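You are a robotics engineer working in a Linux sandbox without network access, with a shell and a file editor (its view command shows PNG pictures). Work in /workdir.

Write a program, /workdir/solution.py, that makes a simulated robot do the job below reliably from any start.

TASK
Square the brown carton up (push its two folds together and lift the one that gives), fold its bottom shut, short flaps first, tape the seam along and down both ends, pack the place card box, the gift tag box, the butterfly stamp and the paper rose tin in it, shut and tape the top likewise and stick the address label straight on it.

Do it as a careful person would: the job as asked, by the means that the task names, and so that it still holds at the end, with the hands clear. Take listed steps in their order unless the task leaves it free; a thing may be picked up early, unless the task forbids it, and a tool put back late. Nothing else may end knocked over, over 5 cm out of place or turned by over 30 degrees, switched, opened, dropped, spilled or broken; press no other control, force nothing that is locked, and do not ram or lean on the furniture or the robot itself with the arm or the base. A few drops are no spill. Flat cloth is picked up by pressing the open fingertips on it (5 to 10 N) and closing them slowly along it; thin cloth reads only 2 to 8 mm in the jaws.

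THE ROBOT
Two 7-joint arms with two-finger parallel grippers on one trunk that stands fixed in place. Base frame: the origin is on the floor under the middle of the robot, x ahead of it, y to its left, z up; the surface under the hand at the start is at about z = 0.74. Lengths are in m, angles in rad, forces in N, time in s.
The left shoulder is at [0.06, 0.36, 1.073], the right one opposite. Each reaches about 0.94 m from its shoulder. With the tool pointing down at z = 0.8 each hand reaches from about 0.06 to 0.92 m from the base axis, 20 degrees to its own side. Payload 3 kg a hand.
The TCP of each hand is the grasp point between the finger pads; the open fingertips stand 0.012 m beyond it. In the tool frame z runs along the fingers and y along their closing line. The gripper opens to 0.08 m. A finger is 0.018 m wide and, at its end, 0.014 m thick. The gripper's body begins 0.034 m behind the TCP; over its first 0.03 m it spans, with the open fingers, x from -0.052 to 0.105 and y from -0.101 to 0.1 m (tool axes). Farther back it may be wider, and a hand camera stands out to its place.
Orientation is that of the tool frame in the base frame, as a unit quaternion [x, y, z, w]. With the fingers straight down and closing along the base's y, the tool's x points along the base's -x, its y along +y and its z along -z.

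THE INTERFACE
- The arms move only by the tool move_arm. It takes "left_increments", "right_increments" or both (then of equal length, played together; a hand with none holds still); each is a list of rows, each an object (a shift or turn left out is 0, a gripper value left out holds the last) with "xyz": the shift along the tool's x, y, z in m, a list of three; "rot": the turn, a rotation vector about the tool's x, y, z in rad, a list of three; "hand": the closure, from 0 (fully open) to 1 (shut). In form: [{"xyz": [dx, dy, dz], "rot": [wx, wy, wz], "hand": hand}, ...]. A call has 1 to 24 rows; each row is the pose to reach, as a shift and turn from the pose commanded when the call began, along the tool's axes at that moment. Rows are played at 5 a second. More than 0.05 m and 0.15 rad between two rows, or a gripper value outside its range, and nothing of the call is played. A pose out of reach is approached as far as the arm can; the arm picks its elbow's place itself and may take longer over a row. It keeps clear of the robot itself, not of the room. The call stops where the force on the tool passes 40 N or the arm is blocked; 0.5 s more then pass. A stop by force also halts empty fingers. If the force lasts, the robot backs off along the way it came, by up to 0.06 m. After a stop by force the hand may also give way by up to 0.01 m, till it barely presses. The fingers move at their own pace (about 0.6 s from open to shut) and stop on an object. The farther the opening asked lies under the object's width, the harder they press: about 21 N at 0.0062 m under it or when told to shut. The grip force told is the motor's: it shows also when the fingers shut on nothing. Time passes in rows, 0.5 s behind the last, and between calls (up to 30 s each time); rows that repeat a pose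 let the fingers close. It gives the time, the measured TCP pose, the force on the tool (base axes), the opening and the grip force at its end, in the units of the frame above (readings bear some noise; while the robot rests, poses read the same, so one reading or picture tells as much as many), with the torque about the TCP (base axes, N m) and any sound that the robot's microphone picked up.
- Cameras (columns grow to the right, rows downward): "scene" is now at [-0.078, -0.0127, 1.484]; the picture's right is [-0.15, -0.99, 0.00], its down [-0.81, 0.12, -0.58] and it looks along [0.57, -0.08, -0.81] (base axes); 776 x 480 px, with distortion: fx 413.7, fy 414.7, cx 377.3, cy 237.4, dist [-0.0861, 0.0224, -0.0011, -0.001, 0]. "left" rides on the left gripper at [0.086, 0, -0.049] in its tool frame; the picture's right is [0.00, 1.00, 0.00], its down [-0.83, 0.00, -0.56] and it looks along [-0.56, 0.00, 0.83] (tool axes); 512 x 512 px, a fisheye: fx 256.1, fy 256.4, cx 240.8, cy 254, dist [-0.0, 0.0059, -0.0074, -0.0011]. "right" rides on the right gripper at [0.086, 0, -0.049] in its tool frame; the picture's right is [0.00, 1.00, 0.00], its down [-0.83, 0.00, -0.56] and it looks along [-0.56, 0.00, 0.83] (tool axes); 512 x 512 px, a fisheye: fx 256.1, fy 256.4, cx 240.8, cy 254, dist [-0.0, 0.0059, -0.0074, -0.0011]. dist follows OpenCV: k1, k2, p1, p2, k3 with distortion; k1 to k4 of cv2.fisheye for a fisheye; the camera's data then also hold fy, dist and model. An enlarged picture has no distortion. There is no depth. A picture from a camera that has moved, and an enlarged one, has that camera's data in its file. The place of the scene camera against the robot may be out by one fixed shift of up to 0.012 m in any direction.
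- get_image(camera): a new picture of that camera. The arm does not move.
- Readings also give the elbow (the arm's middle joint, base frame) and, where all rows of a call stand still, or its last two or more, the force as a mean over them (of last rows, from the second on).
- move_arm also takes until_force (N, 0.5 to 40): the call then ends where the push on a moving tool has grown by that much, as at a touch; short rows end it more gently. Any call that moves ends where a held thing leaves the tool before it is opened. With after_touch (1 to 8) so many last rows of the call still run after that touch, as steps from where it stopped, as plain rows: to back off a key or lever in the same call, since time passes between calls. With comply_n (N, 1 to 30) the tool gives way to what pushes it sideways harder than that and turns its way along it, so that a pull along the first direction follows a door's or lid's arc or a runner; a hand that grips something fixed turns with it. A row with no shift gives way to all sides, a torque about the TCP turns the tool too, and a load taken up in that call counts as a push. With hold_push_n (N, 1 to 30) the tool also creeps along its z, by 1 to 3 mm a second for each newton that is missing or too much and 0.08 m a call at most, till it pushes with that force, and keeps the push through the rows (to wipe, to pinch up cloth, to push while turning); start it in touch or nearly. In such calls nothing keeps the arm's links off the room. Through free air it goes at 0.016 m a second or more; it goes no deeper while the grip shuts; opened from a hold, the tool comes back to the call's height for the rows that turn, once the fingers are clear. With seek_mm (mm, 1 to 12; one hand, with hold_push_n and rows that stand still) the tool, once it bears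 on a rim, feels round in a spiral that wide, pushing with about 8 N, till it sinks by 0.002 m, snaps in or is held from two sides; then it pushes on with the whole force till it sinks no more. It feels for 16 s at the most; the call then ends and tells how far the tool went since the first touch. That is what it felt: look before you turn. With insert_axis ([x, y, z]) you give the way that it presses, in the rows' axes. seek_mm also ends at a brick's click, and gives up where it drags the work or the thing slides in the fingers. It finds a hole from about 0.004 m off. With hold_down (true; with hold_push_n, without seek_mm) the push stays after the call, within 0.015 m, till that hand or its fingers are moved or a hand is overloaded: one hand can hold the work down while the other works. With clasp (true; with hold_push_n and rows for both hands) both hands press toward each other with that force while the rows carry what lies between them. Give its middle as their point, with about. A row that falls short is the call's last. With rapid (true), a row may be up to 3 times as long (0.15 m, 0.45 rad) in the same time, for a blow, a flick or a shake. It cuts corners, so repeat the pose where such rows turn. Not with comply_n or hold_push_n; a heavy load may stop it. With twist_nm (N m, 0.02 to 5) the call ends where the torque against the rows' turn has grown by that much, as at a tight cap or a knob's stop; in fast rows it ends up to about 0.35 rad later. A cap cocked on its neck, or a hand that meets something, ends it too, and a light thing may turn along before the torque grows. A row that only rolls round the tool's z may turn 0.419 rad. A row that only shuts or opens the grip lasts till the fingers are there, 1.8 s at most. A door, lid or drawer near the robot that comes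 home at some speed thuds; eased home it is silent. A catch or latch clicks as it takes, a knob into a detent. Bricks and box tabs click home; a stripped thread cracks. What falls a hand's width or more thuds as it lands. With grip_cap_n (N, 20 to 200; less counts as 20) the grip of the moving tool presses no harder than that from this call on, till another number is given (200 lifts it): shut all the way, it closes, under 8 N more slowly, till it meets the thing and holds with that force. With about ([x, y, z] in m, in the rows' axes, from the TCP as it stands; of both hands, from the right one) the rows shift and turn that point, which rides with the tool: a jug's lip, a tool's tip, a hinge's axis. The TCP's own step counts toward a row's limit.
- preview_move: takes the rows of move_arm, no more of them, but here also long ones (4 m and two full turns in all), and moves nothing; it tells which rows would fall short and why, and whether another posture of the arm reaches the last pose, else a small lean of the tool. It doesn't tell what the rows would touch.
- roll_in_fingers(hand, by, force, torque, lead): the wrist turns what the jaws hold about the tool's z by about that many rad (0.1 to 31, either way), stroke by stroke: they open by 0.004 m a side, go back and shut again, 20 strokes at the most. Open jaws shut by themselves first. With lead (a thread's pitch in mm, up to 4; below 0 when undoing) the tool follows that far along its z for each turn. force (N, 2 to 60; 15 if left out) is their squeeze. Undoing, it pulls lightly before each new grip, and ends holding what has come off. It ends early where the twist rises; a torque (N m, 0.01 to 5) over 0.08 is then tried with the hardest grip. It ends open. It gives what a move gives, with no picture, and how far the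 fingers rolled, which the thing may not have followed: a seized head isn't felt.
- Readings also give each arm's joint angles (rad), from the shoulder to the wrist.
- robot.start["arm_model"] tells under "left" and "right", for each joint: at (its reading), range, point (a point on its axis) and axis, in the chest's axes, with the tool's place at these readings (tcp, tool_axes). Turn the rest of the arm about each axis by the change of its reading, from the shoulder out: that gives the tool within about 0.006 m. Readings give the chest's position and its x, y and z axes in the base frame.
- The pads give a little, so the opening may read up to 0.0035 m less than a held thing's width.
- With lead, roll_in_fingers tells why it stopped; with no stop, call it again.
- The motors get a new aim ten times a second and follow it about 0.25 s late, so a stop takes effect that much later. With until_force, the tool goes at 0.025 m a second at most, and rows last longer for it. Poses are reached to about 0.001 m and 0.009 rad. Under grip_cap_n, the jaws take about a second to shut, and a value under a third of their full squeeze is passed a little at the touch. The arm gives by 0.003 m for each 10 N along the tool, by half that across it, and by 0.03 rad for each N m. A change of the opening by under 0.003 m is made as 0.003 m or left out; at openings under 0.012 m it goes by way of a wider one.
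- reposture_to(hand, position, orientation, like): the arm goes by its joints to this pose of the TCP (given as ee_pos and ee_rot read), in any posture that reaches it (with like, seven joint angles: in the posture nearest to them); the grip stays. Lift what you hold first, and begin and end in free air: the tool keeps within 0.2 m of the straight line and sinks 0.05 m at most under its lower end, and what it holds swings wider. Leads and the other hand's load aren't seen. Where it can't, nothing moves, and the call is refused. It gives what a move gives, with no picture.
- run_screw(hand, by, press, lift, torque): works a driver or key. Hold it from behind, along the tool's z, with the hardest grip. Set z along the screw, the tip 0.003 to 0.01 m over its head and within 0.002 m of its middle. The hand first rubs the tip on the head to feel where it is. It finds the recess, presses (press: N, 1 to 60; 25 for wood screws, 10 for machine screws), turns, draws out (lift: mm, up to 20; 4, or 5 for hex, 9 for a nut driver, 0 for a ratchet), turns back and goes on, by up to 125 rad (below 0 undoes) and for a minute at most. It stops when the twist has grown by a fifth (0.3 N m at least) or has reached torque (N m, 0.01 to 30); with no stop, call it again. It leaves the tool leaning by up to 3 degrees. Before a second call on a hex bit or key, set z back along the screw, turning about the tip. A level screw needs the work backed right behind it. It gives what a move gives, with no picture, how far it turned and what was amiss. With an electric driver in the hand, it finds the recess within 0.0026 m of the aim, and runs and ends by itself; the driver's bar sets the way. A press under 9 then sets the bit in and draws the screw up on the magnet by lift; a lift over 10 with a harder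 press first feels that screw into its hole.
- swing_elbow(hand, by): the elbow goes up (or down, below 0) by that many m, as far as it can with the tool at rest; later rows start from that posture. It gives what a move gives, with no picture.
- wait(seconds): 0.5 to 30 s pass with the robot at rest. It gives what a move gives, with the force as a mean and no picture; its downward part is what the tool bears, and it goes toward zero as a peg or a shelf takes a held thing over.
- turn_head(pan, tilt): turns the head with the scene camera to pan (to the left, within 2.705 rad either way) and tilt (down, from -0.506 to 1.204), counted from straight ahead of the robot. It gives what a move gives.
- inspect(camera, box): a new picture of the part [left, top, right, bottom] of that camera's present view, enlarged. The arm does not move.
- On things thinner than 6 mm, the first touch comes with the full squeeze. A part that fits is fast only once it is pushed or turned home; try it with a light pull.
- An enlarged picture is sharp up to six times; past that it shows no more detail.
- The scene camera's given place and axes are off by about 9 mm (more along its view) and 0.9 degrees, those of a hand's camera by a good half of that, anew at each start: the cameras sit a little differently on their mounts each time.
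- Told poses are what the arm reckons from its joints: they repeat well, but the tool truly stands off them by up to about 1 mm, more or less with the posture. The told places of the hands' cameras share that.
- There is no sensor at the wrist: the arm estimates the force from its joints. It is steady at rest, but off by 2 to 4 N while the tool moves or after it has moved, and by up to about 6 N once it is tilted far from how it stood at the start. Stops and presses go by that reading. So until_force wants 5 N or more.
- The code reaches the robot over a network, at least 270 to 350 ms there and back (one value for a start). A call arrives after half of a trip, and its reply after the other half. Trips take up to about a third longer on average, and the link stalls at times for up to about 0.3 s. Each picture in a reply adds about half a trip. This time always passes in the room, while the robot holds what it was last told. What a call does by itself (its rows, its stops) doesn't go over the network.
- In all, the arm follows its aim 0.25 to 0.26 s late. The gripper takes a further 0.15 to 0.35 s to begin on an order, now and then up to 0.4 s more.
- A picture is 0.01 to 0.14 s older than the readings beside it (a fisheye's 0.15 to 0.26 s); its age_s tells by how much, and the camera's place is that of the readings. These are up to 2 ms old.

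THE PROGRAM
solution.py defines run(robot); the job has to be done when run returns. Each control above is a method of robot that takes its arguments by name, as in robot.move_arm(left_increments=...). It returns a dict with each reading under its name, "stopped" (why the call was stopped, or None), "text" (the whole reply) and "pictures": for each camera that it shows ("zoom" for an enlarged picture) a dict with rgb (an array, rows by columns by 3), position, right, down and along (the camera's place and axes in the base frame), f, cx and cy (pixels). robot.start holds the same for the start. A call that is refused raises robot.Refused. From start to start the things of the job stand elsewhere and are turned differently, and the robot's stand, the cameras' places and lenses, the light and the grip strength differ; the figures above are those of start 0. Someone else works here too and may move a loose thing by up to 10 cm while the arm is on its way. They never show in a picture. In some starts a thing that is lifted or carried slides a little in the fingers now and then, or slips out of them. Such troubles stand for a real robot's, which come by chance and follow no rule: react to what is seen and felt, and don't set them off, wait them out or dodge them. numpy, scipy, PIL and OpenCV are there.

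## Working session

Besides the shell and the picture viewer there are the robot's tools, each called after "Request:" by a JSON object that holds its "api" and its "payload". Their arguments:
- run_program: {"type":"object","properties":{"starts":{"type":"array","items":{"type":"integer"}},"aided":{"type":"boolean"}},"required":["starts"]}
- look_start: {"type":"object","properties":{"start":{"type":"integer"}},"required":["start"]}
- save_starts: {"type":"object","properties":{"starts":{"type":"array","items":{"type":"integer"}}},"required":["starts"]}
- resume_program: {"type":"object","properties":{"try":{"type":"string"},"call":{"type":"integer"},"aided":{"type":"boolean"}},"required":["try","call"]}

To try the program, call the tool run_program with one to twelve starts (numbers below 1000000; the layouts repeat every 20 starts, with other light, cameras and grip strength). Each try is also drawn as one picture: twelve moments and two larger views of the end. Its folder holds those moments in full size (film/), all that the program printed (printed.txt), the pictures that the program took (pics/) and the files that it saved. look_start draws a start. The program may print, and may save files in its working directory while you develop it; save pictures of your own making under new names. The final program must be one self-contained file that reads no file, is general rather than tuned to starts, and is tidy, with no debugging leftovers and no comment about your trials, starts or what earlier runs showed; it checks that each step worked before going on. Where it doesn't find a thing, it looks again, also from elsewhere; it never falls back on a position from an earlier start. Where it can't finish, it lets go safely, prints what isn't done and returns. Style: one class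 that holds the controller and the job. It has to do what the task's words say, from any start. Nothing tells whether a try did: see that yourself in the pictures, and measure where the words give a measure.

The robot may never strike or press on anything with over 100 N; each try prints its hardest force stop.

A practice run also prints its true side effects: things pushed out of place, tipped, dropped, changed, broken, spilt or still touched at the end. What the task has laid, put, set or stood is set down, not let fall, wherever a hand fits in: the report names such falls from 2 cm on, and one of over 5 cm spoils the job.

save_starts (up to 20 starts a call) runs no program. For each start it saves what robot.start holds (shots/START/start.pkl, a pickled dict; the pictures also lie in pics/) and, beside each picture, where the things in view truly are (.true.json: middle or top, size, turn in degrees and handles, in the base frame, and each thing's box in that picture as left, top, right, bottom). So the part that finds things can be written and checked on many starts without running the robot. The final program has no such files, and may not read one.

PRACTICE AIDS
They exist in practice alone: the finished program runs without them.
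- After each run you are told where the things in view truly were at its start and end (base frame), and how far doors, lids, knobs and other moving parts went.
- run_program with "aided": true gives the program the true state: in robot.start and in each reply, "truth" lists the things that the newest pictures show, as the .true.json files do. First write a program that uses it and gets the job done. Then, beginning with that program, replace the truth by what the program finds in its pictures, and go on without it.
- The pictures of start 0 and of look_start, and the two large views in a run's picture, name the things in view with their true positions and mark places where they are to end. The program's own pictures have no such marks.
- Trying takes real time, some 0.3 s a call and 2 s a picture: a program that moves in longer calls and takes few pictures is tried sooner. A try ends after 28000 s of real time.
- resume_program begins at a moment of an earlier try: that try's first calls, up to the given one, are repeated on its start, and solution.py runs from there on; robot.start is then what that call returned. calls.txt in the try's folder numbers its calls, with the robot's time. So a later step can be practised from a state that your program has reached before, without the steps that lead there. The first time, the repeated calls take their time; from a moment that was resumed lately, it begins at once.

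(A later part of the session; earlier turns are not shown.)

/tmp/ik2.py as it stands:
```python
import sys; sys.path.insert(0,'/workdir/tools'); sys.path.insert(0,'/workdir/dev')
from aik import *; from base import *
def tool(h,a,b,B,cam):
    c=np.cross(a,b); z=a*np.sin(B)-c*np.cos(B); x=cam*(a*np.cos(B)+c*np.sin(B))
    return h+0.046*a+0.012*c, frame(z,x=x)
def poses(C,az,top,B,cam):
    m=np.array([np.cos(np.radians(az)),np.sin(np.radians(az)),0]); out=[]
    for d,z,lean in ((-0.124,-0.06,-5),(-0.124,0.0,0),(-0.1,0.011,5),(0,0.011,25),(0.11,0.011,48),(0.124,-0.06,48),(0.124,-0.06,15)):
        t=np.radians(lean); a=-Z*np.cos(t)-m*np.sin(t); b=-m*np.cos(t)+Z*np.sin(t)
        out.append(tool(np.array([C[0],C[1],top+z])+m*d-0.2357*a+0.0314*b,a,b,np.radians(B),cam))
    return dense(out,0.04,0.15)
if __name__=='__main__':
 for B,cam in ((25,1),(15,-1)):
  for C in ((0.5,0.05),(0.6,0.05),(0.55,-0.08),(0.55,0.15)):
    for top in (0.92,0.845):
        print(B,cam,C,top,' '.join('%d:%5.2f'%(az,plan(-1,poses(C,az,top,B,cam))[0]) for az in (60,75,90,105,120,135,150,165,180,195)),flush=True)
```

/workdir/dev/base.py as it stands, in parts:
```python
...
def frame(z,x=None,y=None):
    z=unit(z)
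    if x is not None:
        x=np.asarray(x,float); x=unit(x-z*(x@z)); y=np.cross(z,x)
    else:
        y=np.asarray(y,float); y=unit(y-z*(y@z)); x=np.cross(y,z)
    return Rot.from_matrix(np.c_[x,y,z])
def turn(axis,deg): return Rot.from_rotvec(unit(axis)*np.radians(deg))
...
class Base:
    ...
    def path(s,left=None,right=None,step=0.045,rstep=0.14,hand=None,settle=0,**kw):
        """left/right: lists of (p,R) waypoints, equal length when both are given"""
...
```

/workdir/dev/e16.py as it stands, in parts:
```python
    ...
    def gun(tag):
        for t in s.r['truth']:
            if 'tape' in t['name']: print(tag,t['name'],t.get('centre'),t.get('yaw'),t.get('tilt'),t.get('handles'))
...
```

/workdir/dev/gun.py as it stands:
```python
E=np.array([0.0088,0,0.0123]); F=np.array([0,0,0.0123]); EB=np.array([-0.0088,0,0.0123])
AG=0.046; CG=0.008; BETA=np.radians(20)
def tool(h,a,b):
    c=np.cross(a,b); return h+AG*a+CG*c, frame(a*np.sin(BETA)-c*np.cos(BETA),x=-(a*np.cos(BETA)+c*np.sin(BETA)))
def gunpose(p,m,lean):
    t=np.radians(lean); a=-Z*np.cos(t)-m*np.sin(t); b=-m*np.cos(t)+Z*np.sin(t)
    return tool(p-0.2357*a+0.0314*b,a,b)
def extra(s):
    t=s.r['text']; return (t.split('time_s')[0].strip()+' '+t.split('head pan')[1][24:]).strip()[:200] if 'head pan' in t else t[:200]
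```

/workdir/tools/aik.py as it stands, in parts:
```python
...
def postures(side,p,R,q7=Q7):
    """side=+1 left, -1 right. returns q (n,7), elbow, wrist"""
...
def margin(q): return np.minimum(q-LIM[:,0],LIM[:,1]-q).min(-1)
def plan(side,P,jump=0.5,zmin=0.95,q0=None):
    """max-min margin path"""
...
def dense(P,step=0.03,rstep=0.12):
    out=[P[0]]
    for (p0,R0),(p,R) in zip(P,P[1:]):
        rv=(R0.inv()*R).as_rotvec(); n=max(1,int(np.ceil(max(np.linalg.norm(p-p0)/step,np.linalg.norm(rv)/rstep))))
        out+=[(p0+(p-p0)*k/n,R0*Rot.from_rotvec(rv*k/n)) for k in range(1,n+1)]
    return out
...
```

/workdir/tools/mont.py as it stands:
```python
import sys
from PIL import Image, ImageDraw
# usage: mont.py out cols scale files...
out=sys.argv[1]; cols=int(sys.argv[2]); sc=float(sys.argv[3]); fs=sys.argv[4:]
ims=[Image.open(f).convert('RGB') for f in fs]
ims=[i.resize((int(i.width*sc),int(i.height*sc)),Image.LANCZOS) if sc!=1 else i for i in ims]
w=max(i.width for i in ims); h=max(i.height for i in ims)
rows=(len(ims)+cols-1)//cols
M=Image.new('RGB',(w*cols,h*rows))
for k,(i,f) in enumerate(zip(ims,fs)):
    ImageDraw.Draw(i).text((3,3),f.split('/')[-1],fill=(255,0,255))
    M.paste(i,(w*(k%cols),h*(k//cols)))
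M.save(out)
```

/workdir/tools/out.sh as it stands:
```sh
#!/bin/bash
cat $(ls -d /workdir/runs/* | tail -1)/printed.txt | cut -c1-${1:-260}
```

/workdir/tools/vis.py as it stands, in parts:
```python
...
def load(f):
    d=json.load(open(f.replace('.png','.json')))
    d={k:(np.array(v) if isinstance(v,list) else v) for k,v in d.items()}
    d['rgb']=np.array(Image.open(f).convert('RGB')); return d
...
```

Request:
{"api": "resume_program", "payload": {"try": "031_start7", "call": 109, "aided": true}}

```text
start 7: the program crashed; ended at 185 s after 14 calls; force stops 0; side effects: carton back bottom is still touched; carton front bottom is still touched; oc gun is still touched; picture: runs/032_start7/film.png
truly, at the start (base frame, m): brown carton middle [0.51, 0.07, 0.742], turned -90.0 degrees; place card box middle [0.523, 0.368, 0.762], turned 101.0 degrees; brown carton inside top [0.465, 0.07, 0.818], turned -90.0 degrees; gift tag box middle [0.502, 0.46, 0.76], turned 101.0 degrees; butterfly stamp middle [0.653, 0.393, 0.759], turned 106.0 degrees; paper rose tin middle [0.635, 0.486, 0.762], turned 101.0 degrees; address label middle [0.544, -0.435, 0.815], turned -90.0 degrees; carton leaflet middle [0.83, -0.02, 0.873], turned -90.0 degrees; brown carton back top flap middle [0.599, -0.08, 0.751], turned to 0.0 degrees (shut 90.0, open 0.0); brown carton back wall middle [0.51, -0.08, 0.751], turned to 178.0 degrees (shut 90.0, open 0.0); red parcel tape gun middle [0.53, -0.29, 0.769], turned 0.0 degrees; order board middle [0.575, 0.426, 0.743], turned 101.0 degrees; brown carton front top flap middle [0.599, 0.07, 0.742], turned to 0.0 degrees (shut 90.0, open 0.0); brown carton back bottom flap middle [0.421, -0.08, 0.751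], turned to 0.0 degrees (shut 90.0, open 0.0); brown carton left top flap middle [0.595, 0.105, 0.748], turned to 0.0 degrees (shut 90.0, open 0.0); brown carton left bottom flap middle [0.425, 0.105, 0.748], turned to 0.0 degrees (shut 90.0, open 0.0)
truly, at the end (base frame, m): brown carton middle [0.431, 0.053, 0.866], turned -90.0 degrees; place card box middle [0.523, 0.368, 0.762], turned 101.0 degrees; brown carton inside top [0.508, 0.054, 0.911], turned -90.0 degrees; gift tag box middle [0.502, 0.46, 0.76], turned 101.0 degrees; butterfly stamp middle [0.653, 0.393, 0.759], turned 106.0 degrees; paper rose tin middle [0.635, 0.486, 0.762], turned 101.0 degrees; address label middle [0.544, -0.435, 0.815], turned -90.0 degrees; brown carton left bottom flap middle [0.507, 0.126, 0.91], turned to 95.4 degrees (shut 90.0, open 0.0); red parcel tape gun middle [0.529, -0.291, 0.966], turned 0.0 degrees; brown carton front bottom flap middle [0.469, 0.053, 0.919], turned to 87.1 degrees (shut 90.0, open 0.0); brown carton left wall middle [0.508, 0.164, 0.866], turned to 88.5 degrees (shut 90.0, open 0.0); brown carton back bottom flap middle [0.546, 0.05, 0.919], turned to 86.9 degrees (shut 90.0, open 0.0); brown carton back wall middle [0.585, 0.05, 0.866], turned to 91.4 degrees (shut 90.0, open 0.0); brown carton right bottom flap middle [0.509, -0.022, 0.912], turned to 92.1 degrees (shut 90.0, open 0.0); brown carton left top flap middle [0.508, 0.164, 0.781], turned to -0.0 degrees (shut 90.0, open 0.0); brown carton front top flap middle [0.431, 0.053, 0.778], turned to 0.8 degrees (shut 90.0, open 0.0)
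truly, parts that move: brown carton back top flap turns from 90 (shut) to 0 (open) degrees: 0 at the start, 0 to 1.2 on the way, 0.9 at the end; brown carton back wall turns from 90 (shut) to 0 (open) degrees: 178 at the start, 91.1 to 178 on the way, 91.4 at the end; brown carton front top flap turns from 90 (shut) to 0 (open) degrees: 0 at the start, 0 to 0.9 on the way, 0.8 at the end; brown carton back bottom flap turns from 90 (shut) to 0 (open) degrees: 0 at the start, 0 to 86.9 on the way, 86.9 at the end; brown carton left top flap turns from 90 (shut) to 0 (open) degrees: 0 at the start, 0 to 0 on the way, -0 at the end; brown carton left bottom flap turns from 90 (shut) to 0 (open) degrees: 0 at the start, 0 to 95.5 on the way, 95.4 at the end; brown carton right bottom flap turns from 90 (shut) to 0 (open) degrees: 92.3 at the start, 92.1 to 92.3 on the way, 92.1 at the end; brown carton right wall turns from 90 (shut) to 0 (open) degrees: 88.9 at the start, 88.6 to 88.9 on the way, 88.6 at the end
, 0.053, 0.866] yaw -90.0 tilt 90 | bbf 44.4 | bw 91.4 | fbf 44.2 | lbf 95.4 | lw 88.6 | rbf 92.1 | rtf -0
lifted red parcel tape gun [0.529, -0.291, 0.966] 0.0 4 [[0.436, -0.309, 0.972]]
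 l t 176.6 p [0.5077 0.1218 1.0405] e [ 0.2 -0.2  0.5] F [2.0, -3.0, -1.7] gap 0.0563 q [-1.23  0.81  1.79  2.31 -0.69  1.   -0.62]
 r t 176.6 p [ 0.4827 -0.3091  0.9771] e [ 0.7 -0.1  0.1] F [0.7, 1.6, -4.8] gap 0.022 q [ 0.8  -0.43 -0.78  2.77 -0.78  0.44  0.69]
hold L [0.8 0.1 9.5] R [ 1.2  1.2 -4.6] 0.022 ops so far: 1, the hardest at 52 N t 180.3 C [0.431, 0.053, 0.866] yaw -90.0 tilt 90 | bbf 77 | bw 91.5 | fbf 77.1 | ftf 0.8 | lbf 95.4 | ltf -0 | lw 88.5 | rbf 92.1
0.003 L [-0.3  1.3  9.9] R [ 1.1  1.2 -4.4] 0.022 ops so far: 1, the hardest at 52 N t 181.4 C [0.431, 0.053, 0.866] yaw -90.0 tilt 90 | bbf 79.3 | bw 91.5 | fbf 79.4 | ftf 0.8 | lbf 95.4 | ltf -0 | lw 88.5 | rbf 92.1
0 L [-0.5  1.6 11.8] R [ 1.1  1.2 -4.4] 0.022 ops so far: 1, the hardest at 52 N t 182.4 C [0.431, 0.053, 0.866] yaw -90.0 tilt 90 | bbf 82.9 | bw 91.5 | fbf 83.2 | ftf 0.8 | lbf 95.4 | ltf -0 | lw 88.5 | rbf 92.1
-0.002 L [ 0.8 -0.5 12.3] R [ 1.2  1.1 -4.4] 0.022 ops so far: 1, the hardest at 52 N t 183.4 C [0.431, 0.053, 0.866] yaw -90.0 tilt 90 | bbf 84.2 | bw 91.5 | fbf 84.5 | ftf 0.9 | lbf 95.4 | ltf -0 | lw 88.5 | rbf 92.1
-0.004 L [ 0.1  2.5 12.6] R [ 1.1  1.  -4.4] 0.022 ops so far: 1, the hardest at 52 N t 184.4 C [0.431, 0.053, 0.866] yaw -90.0 tilt 90 | bbf 86.9 | bw 91.4 | fbf 87 | ftf 0.8 | lbf 95.4 | ltf -0 | lw 88.5 | rbf 92.1
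Traceback (most recent call last):
  File "solution.py", line 18, in run
    try: main(robot)
         ~~~~^^^^^^^
  File "solution.py", line 124, in main
    s.note(robot.reposture_to(hand='right',position=list(map(float,P[0])),orientation=list(map(float,P[1].as_quat())),like=[-2.05,0.54,2.51,2.73,-2.18,0.75,-0.95])); s.sync('right'); s.show()
           ~~~~~~~~~~~~~~~~~~^^^^^^^^^^^^^^^^^^^^^^^^^^^^^^^^^^^^^^^^^^^^^^^^^^^^^^^^^^^^^^^^^^^^^^^^^^^^^^^^^^^^^^^^^^^^^^^^^^^^^^^^^^^^^^^^^^^^^^^^^^^^^^^^^^^^^^
Refused: it found no way there; nothing moved
```

```bash
cd /workdir; tools/out.sh | sed 's/yaw.*tilt 90//'
```

```text
 l t 171.7 p [0.5073 0.1221 1.0406] e [-0.2  0.1  0.6] F [2.4, -0.7, -2.7] gap 0.0563 q [-1.23  0.81  1.79  2.31 -0.69  1.   -0.62]
 r t 171.7 p [ 0.4824 -0.3087  0.7769] e [ 0.4  0.3 -0.1] F [0.0, 1.2, -0.1] gap 0.0483 q [ 0.62  0.49 -0.58  2.72 -0.55 -0.42  0.69]
gripped red parcel tape gun [0.53, -0.292, 0.769] 0.0 0 [[0.436, -0.308, 0.769]]
g L [ 2.4 -0.8 -2.7] R [ 0.5  0.1 -0.4] 0.022 taken t 173.9 C [0.431, 0.053, 0.866]  | bbf 44.4 | bw 91.4 | fbf 44.2 | lbf 95.4 | lw 88.6 | rbf 92.1 | rtf -0
lifted red parcel tape gun [0.529, -0.291, 0.966] 0.0 4 [[0.436, -0.309, 0.972]]
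 l t 176.6 p [0.5077 0.1218 1.0405] e [ 0.2 -0.2  0.5] F [2.0, -3.0, -1.7] gap 0.0563 q [-1.23  0.81  1.79  2.31 -0.69  1.   -0.62]
 r t 176.6 p [ 0.4827 -0.3091  0.9771] e [ 0.7 -0.1  0.1] F [0.7, 1.6, -4.8] gap 0.022 q [ 0.8  -0.43 -0.78  2.77 -0.78  0.44  0.69]
hold L [0.8 0.1 9.5] R [ 1.2  1.2 -4.6] 0.022 ops so far: 1, the hardest at 52 N t 180.3 C [0.431, 0.053, 0.866]  | bbf 77 | bw 91.5 | fbf 77.1 | ftf 0.8 | lbf 95.4 | ltf -0 | lw 88.5 | rbf 92.1
0.003 L [-0.3  1.3  9.9] R [ 1.1  1.2 -4.4] 0.022 ops so far: 1, the hardest at 52 N t 181.4 C [0.431, 0.053, 0.866]  | bbf 79.3 | bw 91.5 | fbf 79.4 | ftf 0.8 | lbf 95.4 | ltf -0 | lw 88.5 | rbf 92.1
0 L [-0.5  1.6 11.8] R [ 1.1  1.2 -4.4] 0.022 ops so far: 1, the hardest at 52 N t 182.4 C [0.431, 0.053, 0.866]  | bbf 82.9 | bw 91.5 | fbf 83.2 | ftf 0.8 | lbf 95.4 | ltf -0 | lw 88.5 | rbf 92.1
-0.002 L [ 0.8 -0.5 12.3] R [ 1.2  1.1 -4.4] 0.022 ops so far: 1, the hardest at 52 N t 183.4 C [0.431, 0.053, 0.866]  | bbf 84.2 | bw 91.5 | fbf 84.5 | ftf 0.9 | lbf 95.4 | ltf -0 | lw 88.5 | rbf 92.1
-0.004 L [ 0.1  2.5 12.6] R [ 1.1  1.  -4.4] 0.022 ops so far: 1, the hardest at 52 N t 184.4 C [0.431, 0.053, 0.866]  | bbf 86.9 | bw 91.4 | fbf 87 | ftf 0.8 | lbf 95.4 | ltf -0 | lw 88.5 | rbf 92.1
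Traceback (most recent call last):
  File "solution.py", line 18, in run
    try: main(robot)
         ~~~~^^^^^^^
  File "solution.py", line 124, in main
    s.note(robot.reposture_to(hand='right',position=list(map(float,P[0])),orientation=list(map(float,P[1].as_quat())),like=[-2.05,0.54,2.51,2.73,-2.18,0.75,-0.95])); s.sync('right'); s.show()
           ~~~~~~~~~~~~~~~~~~^^^^^^^^^^^^^^^^^^^^^^^^^^^^^^^^^^^^^^^^^^^^^^^^^^^^^^^^^^^^^^^^^^^^^^^^^^^^^^^^^^^^^^^^^^^^^^^^^^^^^^^^^^^^^^^^^^^^^^^^^^^^^^^^^^^^^^
Refused: it found no way there; nothing moved
```

```bash
cd /workdir; for r in 012 013 014; do echo == $r; cat runs/${r}_start3/printed.txt | cut -c1-170 | head -24; done; python3 - <<'EOF'
import json,glob
for i in range(20):
    d=json.load(open(glob.glob(f'/workdir/shots/{i}/pics/*scene.true.json')[0])); d=d if isinstance(d,list) else d['things']
    T={t['name']:t for t in d}
    g=lambda n,k='centre':(T[n][k] if n in T else None)
    print(i,'carton',g('brown carton'),g('brown carton','yaw'),'gun',g('red parcel tape gun','handles'),g('red parcel tape gun','yaw'),'label',g('address label'),g('address label','yaw'),'board',g('order board'),g('order board','yaw'),'leaf',g('carton leaflet'),g('carton leaflet','yaw'))
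EOF
```

```text
== 012
 r t 22.2 p [ 0.6359 -0.031   1.0569] e [-1.9  0.1  2.5] F [0.6, 1.8, -4.7] gap 0.0218 q [ 1.76  0.58 -1.27  2.03  2.85  0.31 -2.59]
 l t 26.2 p [0.5239 0.1934 1.013 ] e [-1.1 -0.4  0. ] F [-0.4, 0.1, -0.7] gap 0.08 q [-0.46 -0.26  0.67  2.6   1.69  0.78  0.98]
 r t 26.2 p [ 0.6362 -0.0313  1.0567] e [-1.6 -0.2  2.3] F [1.1, -0.6, -4.4] gap 0.0218 q [ 1.76  0.58 -1.27  2.02  2.85  0.3  -2.59]
up [0.669, -0.045, 1.017] -32.0 97 [[0.637, -0.016, 1.102]]
 l t 30.9 p [0.5797 0.0988 0.8445] e [-0.3  0.2  1.5] F [-1.3, -1.4, -0.2] gap 0.08 q [-0.24  0.53  0.65  2.2   2.11  0.39  0.3 ]
 r t 30.9 p [ 0.6376 -0.031   0.9627] e [-0.2  0.1  2.3] F [2.3, 0.9, -4.6] gap 0.0218 q [ 1.84  1.2  -1.34  2.1   2.86  0.55 -2.02]
above F [2.3, 0.9, -4.6] e [-0.2  0.1  2.3] 0.0218  tops so far: 1, the hardest at 40 N [0.67, -0.045, 0.923] -32.0 97 [[0.638, -0.015, 1.007]]
0 F [0.4, 0.5, -5.5] e [-0.2  0.4  3.2] 0.0218  tops so far: 1, the hardest at 40 N [0.67, -0.044, 0.917] -32.0 97 [[0.639, -0.015, 1.002]]
-0.002 F [0.8, 0.5, -4.7] e [0.2 0.6 2.8] 0.0218  tops so far: 1, the hardest at 40 N [0.671, -0.044, 0.915] -32.0 97 [[0.639, -0.015, 1.0]]
-0.004 F [0.0, -0.9, 0.8] e [-0.4  0.5  4.4] 0.0218  tops so far: 1, the hardest at 40 N [0.67, -0.044, 0.915] -32.0 98 [[0.638, -0.015, 1.0]]
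-0.006 F [0.2, -0.2, 5.3] e [-0.7  0.1  6.1] 0.0218  tops so far: 1, the hardest at 40 N [0.67, -0.045, 0.915] -31.0 98 [[0.638, -0.016, 0.999]]
-0.008 F [-0.8, 0.1, 9.9] e [-1.2  0.1  7.9] 0.0218  tops so far: 1, the hardest at 40 N [0.67, -0.045, 0.915] -31.0 98 [[0.637, -0.016, 0.999]]
0.005 F [0.8, -2.4, 7.6] e [-0.5 -0.5  6.6] 0.0218  tops so far: 1, the hardest at 40 N [0.668, -0.042, 0.915] -32.0 98 [[0.635, -0.012, 0.999]]
0.01 F [1.4, -2.7, 6.5] e [-0.4 -0.5  6.6] 0.0218  tops so far: 1, the hardest at 40 N [0.666, -0.037, 0.915] -32.0 98 [[0.633, -0.007, 0.999]]
0.02 F [1.9, -2.6, 8.2] e [ 0.  -1.1  6.3] 0.0218  tops so far: 1, the hardest at 40 N [0.662, -0.029, 0.915] -31.0 99 [[0.628, 0.001, 0.999]]
0.04 F [1.5, -2.0, 8.2] e [-0.5 -1.3  6.3] 0.0218  tops so far: 1, the hardest at 40 N [0.651, -0.012, 0.915] -30.0 99 [[0.617, 0.018, 0.999]]
0.06 F [1.5, -1.7, 9.6] e [-0.7 -1.1  6.4] 0.0218  tops so far: 1, the hardest at 40 N [0.641, 0.006, 0.915] -30.0 99 [[0.607, 0.035, 0.998]]
 t 57.5 C [0.606, 0.066, 0.742] yaw -86.0 tilt 0 | bbf 0 | btf 0.4 | bw 178 | fbf -0 | ftf 0.1 | lbf 0 | ltf 0 | lw 2
0.01 F [1.4, -0.6, -4.7] e [-0.3  0.5  1.7] 0.0218  tops so far: 1, the hardest at 40 N [0.641, 0.008, 0.919] -31.0 98 [[0.608, 0.037, 1.004]]
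0.03 F [0.5, 0.5, -3.1] e [-0.5 -0.   2.1] 0.0218  tops so far: 1, the hardest at 40 N [0.641, 0.007, 0.94] -31.0 98 [[0.608, 0.036, 1.024]]
 t 63.2 bbf 0 | btf 0.4 | bw 178 | fbf -0 | ftf 0.1 | lbf 0 | ltf 0 | lw 2
== 013
 r t 22.5 p [ 0.6111 -0.0319  1.0563] e [-1.7 -0.8  1.9] F [0.8, 1.0, -2.4] gap 0.0218 q [ 1.74  0.45 -1.2   2.    2.86  0.1  -2.69]
 l t 26.5 p [0.4988 0.1937 1.0131] e [-1.2 -0.1  0.1] F [0.3, -1.1, 0.5] gap 0.08 q [-0.47 -0.35  0.69  2.67  1.71  0.83  1.  ]
 r t 26.5 p [ 0.6114 -0.0317  1.0563] e [-1.4 -0.6  1.9] F [2.0, -1.8, -4.0] gap 0.0218 q [ 1.74  0.45 -1.2   2.    2.85  0.1  -2.69]
up [0.639, -0.049, 1.014] -58.0 90 [[0.618, -0.014, 1.1]]
 l t 31.4 p [0.5544 0.0985 0.8434] e [-0.6 -0.1  0.4] F [0.4, -1.2, 0.4] gap 0.08 q [-0.28  0.5   0.69  2.26  2.19  0.41  0.22]
 r t 31.4 p [ 0.6128 -0.0313  0.9629] e [ 0.  -0.2  2.5] F [0.2, 0.9, -5.2] gap 0.0218 q [ 1.78  0.84 -1.22  2.08  2.8   0.34 -2.3 ]
above F [-0.5, 0.7, -5.9] e [-0.6  0.6  2.4] 0.0218  tops so far: 1, the hardest at 40 N [0.64, -0.048, 0.921] -58.0 90 [[0.619, -0.013, 1.006]]
0 F [1.2, -1.0, -4.5] e [0.  0.4 2.6] 0.0218  tops so far: 1, the hardest at 40 N [0.641, -0.048, 0.914] -58.0 90 [[0.619, -0.013, 1.0]]
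-0.002 F [1.4, -0.3, 1.1] e [-0.8  0.9  4.2] 0.0218  tops so far: 1, the hardest at 40 N [0.64, -0.047, 0.914] -58.0 91 [[0.618, -0.012, 1.0]]
-0.004 F [0.7, 0.6, 7.7] e [-1.  -0.2  5.9] 0.0218  tops so far: 1, the hardest at 40 N [0.64, -0.048, 0.914] -57.0 91 [[0.618, -0.013, 1.0]]
-0.006 F [0.3, 0.6, 13.0] e [-1.2 -0.1  7.8] 0.0218  tops so far: 1, the hardest at 40 N [0.64, -0.048, 0.914] -57.0 91 [[0.618, -0.013, 1.0]]
-0.008 F [-0.3, 0.2, 18.6] e [-1.   0.5 10. ] 0.0218  tops so far: 1, the hardest at 40 N [0.64, -0.048, 0.914] -57.0 91 [[0.618, -0.013, 1.0]]
0.005 F [1.6, -0.9, 16.1] e [-0.6 -0.8  8.5] 0.0218  tops so far: 1, the hardest at 40 N [0.638, -0.045, 0.914] -57.0 91 [[0.616, -0.009, 0.999]]
0.01 F [2.1, -1.8, 13.4] e [-0.1 -0.9  8. ] 0.0218  tops so far: 1, the hardest at 40 N [0.636, -0.042, 0.914] -57.0 91 [[0.613, -0.004, 0.999]]
0.02 F [0.9, -0.7, 13.3] e [-0.1 -1.7  8.2] 0.0218  tops so far: 1, the hardest at 40 N [0.631, -0.033, 0.914] -58.0 91 [[0.608, 0.004, 0.999]]
0.04 F [0.6, -3.7, 13.6] e [-0.5 -1.4  8.1] 0.0218  tops so far: 1, the hardest at 40 N [0.621, -0.016, 0.914] -58.0 91 [[0.598, 0.021, 0.999]]
0.06 F [0.4, -3.0, 15.9] e [-0.5 -1.5  8. ] 0.0218  tops so far: 1, the hardest at 40 N [0.611, 0.001, 0.914] -58.0 91 [[0.588, 0.039, 0.999]]
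 t 57.9 C [0.606, 0.066, 0.742] yaw -86.0 tilt 0 | bbf 0 | bw 178 | fbf 0.1 | ftf 0.1 | lbf 0 | ltf 0 | lw 2 | rbf -0
0.01 F [1.4, 1.5, -4.0] e [-0.5  0.4  1.9] 0.0218  tops so far: 1, the hardest at 40 N [0.61, 0.004, 0.917] -59.0 90 [[0.589, 0.039, 1.003]]
0.03 F [0.3, 0.5, -4.7] e [-0.6  0.2  2.1] 0.0218  tops so far: 1, the hardest at 40 N [0.61, 0.004, 0.937] -59.0 90 [[0.589, 0.039, 1.023]]
 t 63.7 C [0.606, 0.066, 0.742] yaw -86.0 tilt 0 | bbf 0 | bw 178 | fbf 0.1 | ftf 0.1 | lbf 0 | ltf 0 | lw 2 | rbf -0
== 014
above F [0.3, -0.5, -4.9] e [-0.1  0.6  1.8] tops 
press F [-1.0, 0.0, 2.9] e [-0.8 -0.   4.1] tops 
roll F [-1.8, -0.1, 2.1] e [-0.4 -0.2  4. ] tops 
up F [-0.6, 0.3, -5.8] e [-0.8  0.6  2. ] tops 
above F [1.4, 0.4, -5.8] e [-0.6  0.6  1.9] tops 
press F [-0.2, -1.8, 4.2] e [ 0.3 -0.8  5.5] tops 
roll F [0.8, -1.0, 9.0] e [-0.1 -0.2  6.3] tops 
up F [0.2, -1.5, -5.4] e [-1.3 -0.5  2. ] tops 
above F [1.7, -0.3, -3.7] e [0.2 0.5 2.1] tops 
press F [2.6, 0.5, 1.2] e [ 0.  -0.2  3.6] tops 
roll F [0.8, -0.1, 2.9] e [-0.5  0.4  3.8] tops 
up F [0.5, 0.8, -2.0] e [-1.1  0.3  2.2] tops 
above F [-0.6, -0.6, -4.3] e [-1.2  0.3  2.2] tops 
press F [-1.6, 1.1, 10.5] e [-1.4  1.1  7.8] tops 
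roll F [1.3, -1.5, 3.8] e [-0.5 -0.7  5.6] tops 
up F [0.0, 1.1, -5.0] e [-1.  -0.5  1.9] tops 
above F [1.6, -0.1, -5.4] e [ 0.  -0.4  1.1] tops 
press F [0.0, 0.7, 9.6] e [-0.2  0.6  5.6] tops 
roll F [2.1, -1.7, 5.6] e [ 0.1 -0.4  4.5] tops 
up F [0.6, 0.4, -5.9] e [-0.6  0.1  1.6] tops 
0 carton [0.365, 0.015, 0.742] -88.0 gun [[0.311, -0.338, 0.769]] 3.0 label [0.439, -0.511, 0.815] -108.0 board [0.527, 0.306, 0.743] -8.0 leaf [0.714, -0.14, 0.873] -89.0
1 carton [0.48, 0.11, 0.742] -83.0 gun [[0.382, -0.238, 0.769]] 0.0 label [0.504, -0.389, 0.815] -130.0 board [0.5, 0.456, 0.743] 32.0 leaf [0.797, 0.002, 0.873] -103.0
2 carton [0.574, 0.091, 0.742] -74.0 gun [[0.478, -0.306, 0.769]] -2.0 label [0.543, -0.468, 0.815] -89.0 board [0.582, 0.386, 0.743] -24.0 leaf None None
3 carton [0.606, 0.066, 0.742] -86.0 gun [[0.564, -0.354, 0.769]] 0.0 label [0.58, -0.53, 0.815] -54.0 board None None leaf None None
4 carton [0.508, 0.092, 0.742] -71.0 gun [[0.49, -0.31, 0.769]] 5.0 label [0.627, -0.475, 0.815] -59.0 board None None leaf None None
5 carton [0.494, 0.221, 0.742] -97.0 gun [[0.415, -0.207, 0.769]] 10.0 label [0.433, -0.347, 0.815] -128.0 board [0.488, 0.499, 0.743] -170.0 leaf None None
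6 carton [0.59, 0.061, 0.742] -88.0 gun [[0.529, -0.35, 0.769]] -1.0 label [0.587, -0.505, 0.815] -124.0 board None None leaf None None
7 carton [0.51, 0.07, 0.742] -90.0 gun [[0.436, -0.307, 0.769]] 0.0 label [0.544, -0.435, 0.815] -90.0 board [0.575, 0.426, 0.743] 101.0 leaf [0.83, -0.02, 0.873] -90.0
8 carton None None gun None None label [0.521, -0.468, 0.815] -83.0 board [0.593, 0.42, 0.743] -17.0 leaf None None
9 carton [0.539, 0.087, 0.742] -99.0 gun None None label [0.521, -0.459, 0.815] -68.0 board [0.536, 0.383, 0.743] 173.0 leaf [0.795, 0.106, 0.873] -99.0
10 carton [0.439, 0.207, 0.742] -79.0 gun None None label [0.406, -0.306, 0.815] -82.0 board [0.563, 0.547, 0.743] -140.0 leaf [0.705, 0.156, 0.873] -89.0
11 carton [0.634, 0.079, 0.742] -90.0 gun [[0.531, -0.321, 0.769]] -7.0 label [0.632, -0.492, 0.815] -112.0 board [0.658, 0.368, 0.743] 123.0 leaf None None
12 carton None None gun [[0.388, -0.165, 0.769]] 10.0 label [0.476, -0.317, 0.815] -105.0 board None None leaf [0.776, 0.078, 0.873] -95.0
13 carton [0.416, 0.106, 0.742] -80.0 gun [[0.348, -0.218, 0.769]] -6.0 label [0.459, -0.399, 0.815] -115.0 board [0.433, 0.448, 0.743] 122.0 leaf [0.748, 0.004, 0.873] -98.0
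14 carton [0.415, 0.064, 0.742] -66.0 gun None None label [0.499, -0.448, 0.815] -82.0 board [0.484, 0.366, 0.743] 81.0 leaf None None
15 carton [0.49, 0.012, 0.742] -77.0 gun [[0.466, -0.357, 0.769]] -3.0 label [0.538, -0.516, 0.815] -81.0 board [0.605, 0.348, 0.743] 94.0 leaf [0.76, -0.045, 0.873] -87.0
16 carton [0.51, 0.17, 0.742] -90.0 gun [[0.436, -0.207, 0.769]] 0.0 label [0.544, -0.335, 0.815] -90.0 board None None leaf None None
17 carton None None gun [[0.433, -0.328, 0.769]] 2.0 label [0.572, -0.517, 0.815] -75.0 board [0.57, 0.333, 0.743] -81.0 leaf None None
18 carton [0.452, 0.01, 0.742] -79.0 gun [[0.395, -0.35, 0.769]] 6.0 label [0.501, -0.527, 0.815] -70.0 board [0.456, 0.318, 0.743] 148.0 leaf [0.767, 0.033, 0.873] -94.0
19 carton [0.356, 0.149, 0.742] -85.0 gun None None label [0.468, -0.418, 0.815] -94.0 board [0.495, 0.444, 0.743] 100.0 leaf None None
```

```bash
cd /workdir; cat > /tmp/ik4.py <<'EOF'
import sys; sys.path.insert(0,'/tmp')
from ik2 import *
for B,cam in ((29,1),(24,-1),(36,-1)):
  print('beta',B,'cam',cam)
  for x in (0.46,0.54,0.62):
   for y in (-0.03,0.06,0.15):
        print(x,y,' '.join('%d:%5.2f'%(az,min(plan(-1,poses((x,y),az,top,B,cam))[0] for top in (0.92,0.845))) for az in (70,80,90,100,110,120,130,140,150,180,195)),flush=True)
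EOF
time python3 /tmp/ik4.py
```

```text
beta 29 cam 1
0.46 -0.03 70: 0.07 80: 0.13 90: 0.07 100: 0.18 110: 0.25 120: 0.32 130: 0.40 140: 0.35 150: 0.25 180:-1.00 195:-0.50
0.46 0.06 70:-1.00 80:-1.00 90:-1.00 100: 0.25 110: 0.29 120: 0.28 130: 0.37 140: 0.43 150: 0.32 180:-1.00 195: 0.06
0.46 0.15 70:-1.00 80:-1.00 90:-1.00 100:-1.00 110:-1.00 120: 0.16 130: 0.34 140: 0.45 150: 0.41 180:-1.00 195: 0.12
0.54 -0.03 70:-1.00 80: 0.19 90: 0.28 100: 0.28 110: 0.30 120: 0.39 130: 0.42 140: 0.30 150: 0.17 180: 0.03 195: 0.01
0.54 0.06 70:-1.00 80:-1.00 90:-1.00 100: 0.31 110: 0.30 120: 0.34 130: 0.46 140: 0.39 150: 0.27 180:-1.00 195: 0.17
0.54 0.15 70:-1.00 80:-1.00 90:-1.00 100:-1.00 110:-1.00 120: 0.34 130: 0.43 140: 0.48 150: 0.36 180:-1.00 195: 0.30
0.62 -0.03 70:-1.00 80:-1.00 90: 0.32 100: 0.30 110: 0.35 120: 0.48 130: 0.39 140: 0.26 150: 0.10 180: 0.18 195:-1.00
0.62 0.06 70:-1.00 80:-1.00 90:-1.00 100: 0.33 110: 0.34 120: 0.43 130: 0.48 140: 0.37 150: 0.21 180: 0.16 195:-1.00
0.62 0.15 70:-1.00 80:-1.00 90:-1.00 100:-1.00 110:-1.00 120: 0.43 130: 0.57 140: 0.49 150: 0.34 180:-1.00 195:-1.00
beta 24 cam -1
0.46 -0.03 70: 0.08 80: 0.13 90: 0.14 100: 0.16 110: 0.10 120: 0.19 130: 0.29 140: 0.24 150: 0.09 180:-1.00 195:-0.50
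0.46 0.06 70:-1.00 80:-1.00 90:-1.00 100: 0.36 110: 0.16 120: 0.13 130: 0.22 140: 0.33 150: 0.17 180:-1.00 195: 0.17
0.46 0.15 70:-1.00 80:-1.00 90:-1.00 100:-1.00 110:-1.00 120: 0.16 130: 0.19 140: 0.30 150: 0.27 180:-1.00 195: 0.25
0.54 -0.03 70:-1.00 80: 0.30 90: 0.33 100: 0.14 110: 0.15 120: 0.24 130: 0.32 140: 0.14 150: 0.02 180: 0.15 195:-0.50
0.54 0.06 70:-1.00 80:-1.00 90:-1.00 100: 0.30 110: 0.15 120: 0.19 130: 0.30 140: 0.25 150: 0.11 180: 0.07 195: 0.28
0.54 0.15 70:-1.00 80:-1.00 90:-1.00 100:-1.00 110:-1.00 120: 0.18 130: 0.27 140: 0.37 150: 0.20 180:-1.00 195: 0.47
0.62 -0.03 70:-1.00 80: 0.32 90: 0.29 100: 0.16 110: 0.20 120: 0.32 130: 0.24 140: 0.11 150:-1.00 180: 0.36 195:-1.00
0.62 0.06 70:-1.00 80:-1.00 90:-1.00 100: 0.27 110: 0.18 120: 0.27 130: 0.37 140: 0.20 150: 0.06 180: 0.29 195:-1.00
0.62 0.15 70:-1.00 80:-1.00 90:-1.00 100:-1.00 110:-1.00 120: 0.24 130: 0.39 140: 0.33 150: 0.17 180:-1.00 195:-1.00
beta 36 cam -1
0.46 -0.03 70:-1.00 80: 0.12 90: 0.21 100: 0.31 110: 0.39 120: 0.47 130: 0.49 140: 0.46 150: 0.37 180:-1.00 195:-0.50
0.46 0.06 70:-1.00 80:-1.00 90:-1.00 100:-1.00 110: 0.47 120: 0.50 130: 0.59 140: 0.65 150: 0.54 180:-0.50 195: 0.08
0.46 0.15 70:-1.00 80:-1.00 90:-1.00 100:-1.00 110:-1.00 120:-1.00 130: 0.57 140: 0.72 150: 0.65 180: 0.07 195: 0.03
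0.54 -0.03 70:-1.00 80: 0.23 90: 0.44 100: 0.48 110: 0.51 120: 0.61 130: 0.65 140: 0.52 150: 0.33 180: 0.01 195: 0.02
0.54 0.06 70:-1.00 80:-1.00 90:-1.00 100:-1.00 110: 0.52 120: 0.57 130: 0.71 140: 0.63 150: 0.49 180:-1.00 195: 0.27
0.54 0.15 70:-1.00 80:-1.00 90:-1.00 100:-1.00 110:-1.00 120: 0.25 130: 0.71 140: 0.70 150: 0.60 180:-0.50 195: 0.25
0.62 -0.03 70:-1.00 80:-1.00 90: 0.52 100: 0.53 110: 0.59 120: 0.74 130: 0.55 140: 0.45 150: 0.18 180: 0.24 195:-1.00
0.62 0.06 70:-1.00 80:-1.00 90:-1.00 100:-1.00 110: 0.58 120: 0.70 130: 0.68 140: 0.61 150: 0.27 180: 0.09 195:-1.00
0.62 0.15 70:-1.00 80:-1.00 90:-1.00 100:-1.00 110:-1.00 120: 0.31 130: 0.69 140: 0.66 150: 0.35 180:-1.00 195:-1.00
real	0m47.653s
user	0m45.490s
sys	0m1.879s
```

```bash
cd /workdir; cat > /tmp/ik5.py <<'EOF'
import sys; sys.path.insert(0,'/workdir/tools'); sys.path.insert(0,'/workdir/dev')
from aik import *; from base import *; from kin import ARM
exec(open('/workdir/dev/gun.py').read())
BETA=np.radians(24)
C=np.array([0.5075,0.052,0.92]); m=Y
P=dense([gunpose(C+m*d+Z*z,m,l) for d,z,l in ((-0.2,-0.03,0),(-0.124,-0.06,-5),(-0.124,0.0,0),(-0.1,0.011,5),(0,0.011,25),(0.11,0.011,48),(0.124,-0.06,48),(0.124,-0.06,15))],0.04,0.15)
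q,e,w=postures(-1,*P[0]); 
for i in range(0,len(q),6): print(np.round(q[i],2),np.round(e[i],2),round(margin(q[i]),2))
q0=np.array([0.8,-0.43,-0.78,2.77,-0.78,0.44,0.69])
for q1 in ([-2.05,0.54,2.51,2.73,-2.18,0.75,-0.95],):
  for t in np.linspace(0,1,9):
    p,R,Pj,A=ARM['right'].fk(q0+(np.array(q1)-q0)*t); a=R@np.array([-np.cos(BETA),0,np.sin(BETA)]); print(np.round(p,2),np.round(p+a*0.2,2),np.round(Pj[3],2))
EOF
python3 /tmp/ik5.py
```

```text
[-1.27  1.71  1.84  2.85 -2.51  1.67 -1.76] [ 0.23 -0.64  1.05] 0.02
[-1.35  1.44  1.91  2.82 -2.36  1.49 -1.58] [ 0.2  -0.64  1.14] 0.22
[-1.47  1.12  2.01  2.79 -2.23  1.25 -1.4 ] [ 0.16 -0.62  1.24] 0.25
[-1.68  0.8   2.17  2.75 -2.13  0.97 -1.22] [ 0.11 -0.56  1.33] 0.29
[-2.05  0.54  2.5   2.71 -2.09  0.7  -1.04] [ 0.05 -0.48  1.38] 0.33
[ 2.82  0.51 -2.45  2.59 -2.28  0.17 -0.44] [-0.02 -0.28  1.38] 0.04
[ 2.68  0.57 -2.32  2.55 -2.39  0.11 -0.26] [-0.02 -0.25  1.37] 0.18
[ 2.6   0.61 -2.22  2.52 -2.52  0.07 -0.08] [-0.03 -0.23  1.36] 0.26
[ 2.54  0.65 -2.15  2.5  -2.64  0.04  0.1 ] [-0.03 -0.22  1.35] 0.22
[ 2.5   0.68 -2.08  2.48 -2.78  0.02  0.28] [-0.03 -0.2   1.34] 0.08
[ 2.41  0.83 -1.83  2.48  2.8   0.02  1.24] [-0.05 -0.15  1.3 ] 0.06
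[ 2.4   0.87 -1.8   2.5   2.66  0.03  1.42] [-0.06 -0.15  1.29] 0.2
[ 2.4   0.92 -1.76  2.52  2.54  0.06  1.6 ] [-0.06 -0.14  1.28] 0.32
[ 2.39  0.98 -1.74  2.55  2.41  0.1   1.78] [-0.07 -0.13  1.26] 0.3
[ 2.39  1.06 -1.71  2.58  2.3   0.16  1.96] [-0.08 -0.12  1.24] 0.12
[ 1.86 -1.67 -1.29  2.85 -2.49  1.64 -1.73] [ 0.23 -0.64  1.06] 0.06
[ 1.77 -1.39 -1.22  2.82 -2.33  1.45 -1.55] [ 0.2  -0.64  1.16] 0.22
[ 1.64 -1.07 -1.11  2.78 -2.21  1.21 -1.37] [ 0.15 -0.61  1.26] 0.26
[ 1.41 -0.75 -0.93  2.75 -2.12  0.93 -1.19] [ 0.1  -0.55  1.34] 0.29
[ 1.   -0.51 -0.56  2.71 -2.09  0.65 -1.01] [ 0.05 -0.46  1.38] 0.33
[ 0.42 -0.42 -0.02  2.67 -2.11  0.43 -0.83] [ 0.01 -0.38  1.4 ] 0.37
[-0.04 -0.44  0.41  2.63 -2.17  0.28 -0.65] [-0.01 -0.32  1.39] 0.41
[-0.29 -0.5   0.66  2.59 -2.26  0.18 -0.47] [-0.02 -0.28  1.38] 0.45
[-0.44 -0.56  0.81  2.56 -2.37  0.12 -0.29] [-0.02 -0.26  1.37] 0.48
[-0.53 -0.6   0.91  2.53 -2.5   0.07 -0.11] [-0.03 -0.23  1.36] 0.36
[-0.59 -0.64  0.98  2.5  -2.62  0.04  0.07] [-0.03 -0.22  1.35] 0.24
[-0.63 -0.67  1.05  2.48 -2.75  0.02  0.25] [-0.03 -0.2   1.35] 0.11
[-0.73 -0.83  1.3   2.47  2.82  0.01  1.21] [-0.05 -0.16  1.3 ] 0.04
[-0.74 -0.86  1.34  2.49  2.69  0.03  1.39] [-0.05 -0.15  1.29] 0.17
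[-0.74 -0.91  1.37  2.51  2.56  0.06  1.57] [-0.06 -0.14  1.28] 0.3
[-0.75 -0.97  1.4   2.54  2.43  0.09  1.75] [-0.07 -0.13  1.26] 0.33
[-0.75 -1.05  1.43  2.58  2.32  0.15  1.93] [-0.08 -0.12  1.24] 0.15
[ 2.57  0.41 -1.86  2.83  0.77 -0.57 -3.14] [ 0.01 -0.24  1.37] 0.01
[ 2.53  0.51 -1.86  2.86  0.61 -0.52 -2.96] [-0.   -0.22  1.36] 0.06
[ 2.5   0.59 -1.87  2.88  0.44 -0.49 -2.78] [-0.02 -0.2   1.35] 0.09
[ 2.47  0.66 -1.9   2.89  0.25 -0.47 -2.6 ] [-0.03 -0.19  1.34] 0.11
[ 2.43  0.73 -1.92  2.9   0.06 -0.46 -2.42] [-0.03 -0.18  1.33] 0.12
[ 2.4   0.8  -1.95  2.9  -0.14 -0.46 -2.24] [-0.04 -0.16  1.32] 0.12
[ 2.35  0.86 -1.97  2.89 -0.33 -0.47 -2.06] [-0.04 -0.15  1.3 ] 0.11
[ 2.31  0.93 -1.99  2.87 -0.51 -0.5  -1.88] [-0.04 -0.14  1.29] 0.08
[ 2.25  1.01 -1.99  2.85 -0.68 -0.54 -1.7 ] [-0.04 -0.12  1.27] 0.04
[-0.58 -0.43  1.28  2.83  0.75 -0.56 -3.11] [ 0.01 -0.23  1.37] 0.02
[-0.62 -0.52  1.28  2.86  0.59 -0.51 -2.93] [-0.01 -0.22  1.36] 0.07
[-0.65 -0.6   1.27  2.88  0.41 -0.48 -2.75] [-0.02 -0.2   1.35] 0.1
[-0.68 -0.68  1.24  2.9   0.22 -0.46 -2.57] [-0.03 -0.19  1.34] 0.12
[-0.71 -0.74  1.22  2.9   0.02 -0.46 -2.39] [-0.03 -0.18  1.33] 0.12
[-0.75 -0.81  1.19  2.9  -0.17 -0.46 -2.21] [-0.04 -0.16  1.31] 0.12
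[-0.79 -0.87  1.17  2.89 -0.36 -0.48 -2.03] [-0.04 -0.15  1.3 ] 0.1
[-0.84 -0.94  1.15  2.87 -0.54 -0.5  -1.85] [-0.04 -0.13  1.29] 0.08
[-0.9  -1.02  1.15  2.84 -0.71 -0.55 -1.67] [-0.04 -0.12  1.27] 0.03
[ 0.48 -0.31  0.98] [ 0.68 -0.31  0.96] [ 0.05 -0.46  1.38]
[ 0.48 -0.32  0.96] [ 0.67 -0.27  0.93] [ 0.05 -0.4   1.4 ]
[ 0.47 -0.33  0.93] [ 0.62 -0.23  0.84] [ 0.08 -0.35  1.4 ]
[ 0.45 -0.33  0.88] [ 0.54 -0.21  0.75] [ 0.12 -0.34  1.39]
[ 0.44 -0.3   0.84] [ 0.45 -0.18  0.69] [ 0.15 -0.35  1.39]
[ 0.43 -0.26  0.84] [ 0.39 -0.15  0.68] [ 0.17 -0.38  1.38]
[ 0.45 -0.22  0.88] [ 0.39 -0.14  0.71] [ 0.16 -0.42  1.38]
[ 0.48 -0.19  0.96] [ 0.43 -0.14  0.78] [ 0.12 -0.46  1.38]
[ 0.5  -0.18  1.08] [ 0.51 -0.18  0.88] [ 0.05 -0.48  1.38]
```

```bash
cd /workdir; cat >> /tmp/ik5.py <<'EOF'
print()
q1=np.array([-1.6,0.9,2.1,2.6,-2.1,1.0,-1.3]); W=[]
for t in np.linspace(0,1,6):
    qt=q0+(q1-q0)*t; p,R,Pj,A=ARM['right'].fk(qt); p[2]=1.17; p[1]=min(p[1],-0.27); p[0]=max(p[0],0.5); q,e=ARM['right'].ik(p,Rot.from_matrix(R),qt,null=0); W.append(q)
    print(np.round(p,2),np.round(q,2),e)
for qa,qb in zip(W,W[1:]):
    print([np.round(ARM['right'].fk(qa+(qb-qa)*t)[0],2).tolist() for t in (0.25,0.5,0.75)])
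open('/workdir/dev/via.py','w').write('VIA='+repr([(np.round(ARM['right'].fk(q)[0],4).tolist(),np.round(Rot.from_matrix(ARM['right'].fk(q)[1]).as_quat(),5).tolist(),np.round(q,3).tolist()) for q in W])+'\n')
EOF
python3 /tmp/ik5.py | tail -12; tail -3 runs/032_start7/calls.txt
```

```text
[ 0.5  -0.31  1.17] [ 0.87 -0.7  -0.61  2.44 -0.58  1.02  0.55] 8.67533937608044e-09
[ 0.5  -0.34  1.17] [ 0.42 -0.51 -0.16  2.39 -0.61  1.14 -0.23] 7.632443131700472e-08
[ 0.5  -0.33  1.17] [-0.06 -0.47  0.31  2.36 -0.51  1.15 -1.09] 7.265116103433964e-09
[ 0.5  -0.27  1.17] [-0.2  -0.52  0.49  2.37 -0.29  1.05 -1.84] 8.018494203429674e-09
[ 0.5  -0.27  1.17] [-1.83  0.95  2.36  2.51 -1.19  1.2  -1.7 ] 8.823879173849226e-10
[ 0.55 -0.27  1.17] [-1.8   1.04  2.14  2.62 -2.06  0.91 -1.5 ] 4.841694011948473e-09
[[0.5, -0.32, 1.18], [0.5, -0.32, 1.18], [0.5, -0.33, 1.18]]
[[0.5, -0.33, 1.17], [0.5, -0.33, 1.18], [0.5, -0.33, 1.17]]
[[0.5, -0.31, 1.17], [0.5, -0.3, 1.17], [0.5, -0.28, 1.17]]
[[0.5, -0.29, 1.0], [0.47, -0.26, 0.92], [0.48, -0.22, 0.98]]
[[0.52, -0.28, 1.17], [0.54, -0.28, 1.17], [0.55, -0.28, 1.17]]
120 182.4 s move_arm
121 183.4 s move_arm
122 184.4 s move_arm
```

```bash
cd /workdir; cat > /tmp/ik6.py <<'EOF'
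import sys; sys.path.insert(0,'/workdir/tools'); sys.path.insert(0,'/workdir/dev')
from aik import *; from base import *
E=np.array([0.0088,0,0.0123])
def H(side,C,az,roll,d=0,t=84):
    u=np.array([np.cos(np.radians(az)),np.sin(np.radians(az)),0]); v=np.cross(u,Z)
    R=turn(u,roll)*turn(v,-side*t)*frame(-Z,x=-side*u)
    return (np.array(C)+side*u*(0.113+d)-R.apply(E),R)
if __name__=='__main__':
  for x in (0.42,0.5,0.6):
   for y in (-0.03,0.06,0.15):
    print(x,y,' '.join('%d:%5.2f/%5.2f'%(az,*[plan(sd,dense([H(sd,(x,y,z),az,r) for z,r in ((0.86,-45),(0.9,0),(0.86,45))],0.04,0.15),zmin=0.9)[0] for sd in (1,-1)]) for az in (60,75,90,105,120,130)),flush=True)
EOF
time python3 /tmp/ik6.py
```

```text
0.42 -0.03 60: 0.93/ 0.24 75: 0.69/ 0.23 90: 0.44/ 0.42 105: 0.36/ 0.68 120: 0.27/ 0.97 130: 0.18/ 0.90
0.42 0.06 60: 0.97/ 0.30 75: 0.69/ 0.41 90: 0.42/ 0.47 105: 0.20/ 0.70 120: 0.20/ 0.90 130: 0.15/ 0.84
0.42 0.15 60: 1.00/ 0.18 75: 0.77/ 0.54 90: 0.50/ 0.62 105: 0.24/ 0.80 120: 0.06/ 0.81 130:-0.50/ 0.75
0.5 -0.03 60: 0.78/ 0.39 75: 0.87/ 0.44 90: 0.67/ 0.65 105: 0.52/ 0.93 120: 0.44/ 0.84 130: 0.29/ 0.73
0.5 0.06 60: 0.84/ 0.46 75: 0.93/ 0.56 90: 0.65/ 0.70 105: 0.43/ 0.84 120: 0.36/ 0.75 130: 0.30/ 0.67
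0.5 0.15 60: 0.85/ 0.25 75: 0.96/ 0.70 90: 0.71/ 0.81 105: 0.45/ 0.78 120: 0.24/ 0.66 130: 0.24/ 0.57
0.6 -0.03 60: 0.54/ 0.61 75: 0.69/ 0.73 90: 0.81/ 0.84 105: 0.77/ 0.72 120: 0.65/ 0.57 130: 0.35/-1.00
0.6 0.06 60: 0.57/ 0.58 75: 0.75/ 0.81 90: 0.84/ 0.81 105: 0.72/ 0.66 120: 0.58/ 0.51 130: 0.53/-1.00
0.6 0.15 60: 0.55/ 0.38 75: 0.77/ 0.81 90: 0.87/ 0.81 105: 0.74/ 0.60 120: 0.53/ 0.39 130: 0.48/-1.00
real	0m2.979s
user	0m2.956s
sys	0m0.128s
```

```bash
cd /workdir; ls runs/032_start7/pics | tail; python3 tools/mont.py /tmp/m.png 2 1 $(ls runs/032_start7/pics/*right.png | tail -1) $(ls runs/032_start7/film/* | tail -1)
```

```text
142_scene.json
142_scene.png
148_scene.json
148_scene.png
150_right.json
150_right.png
```

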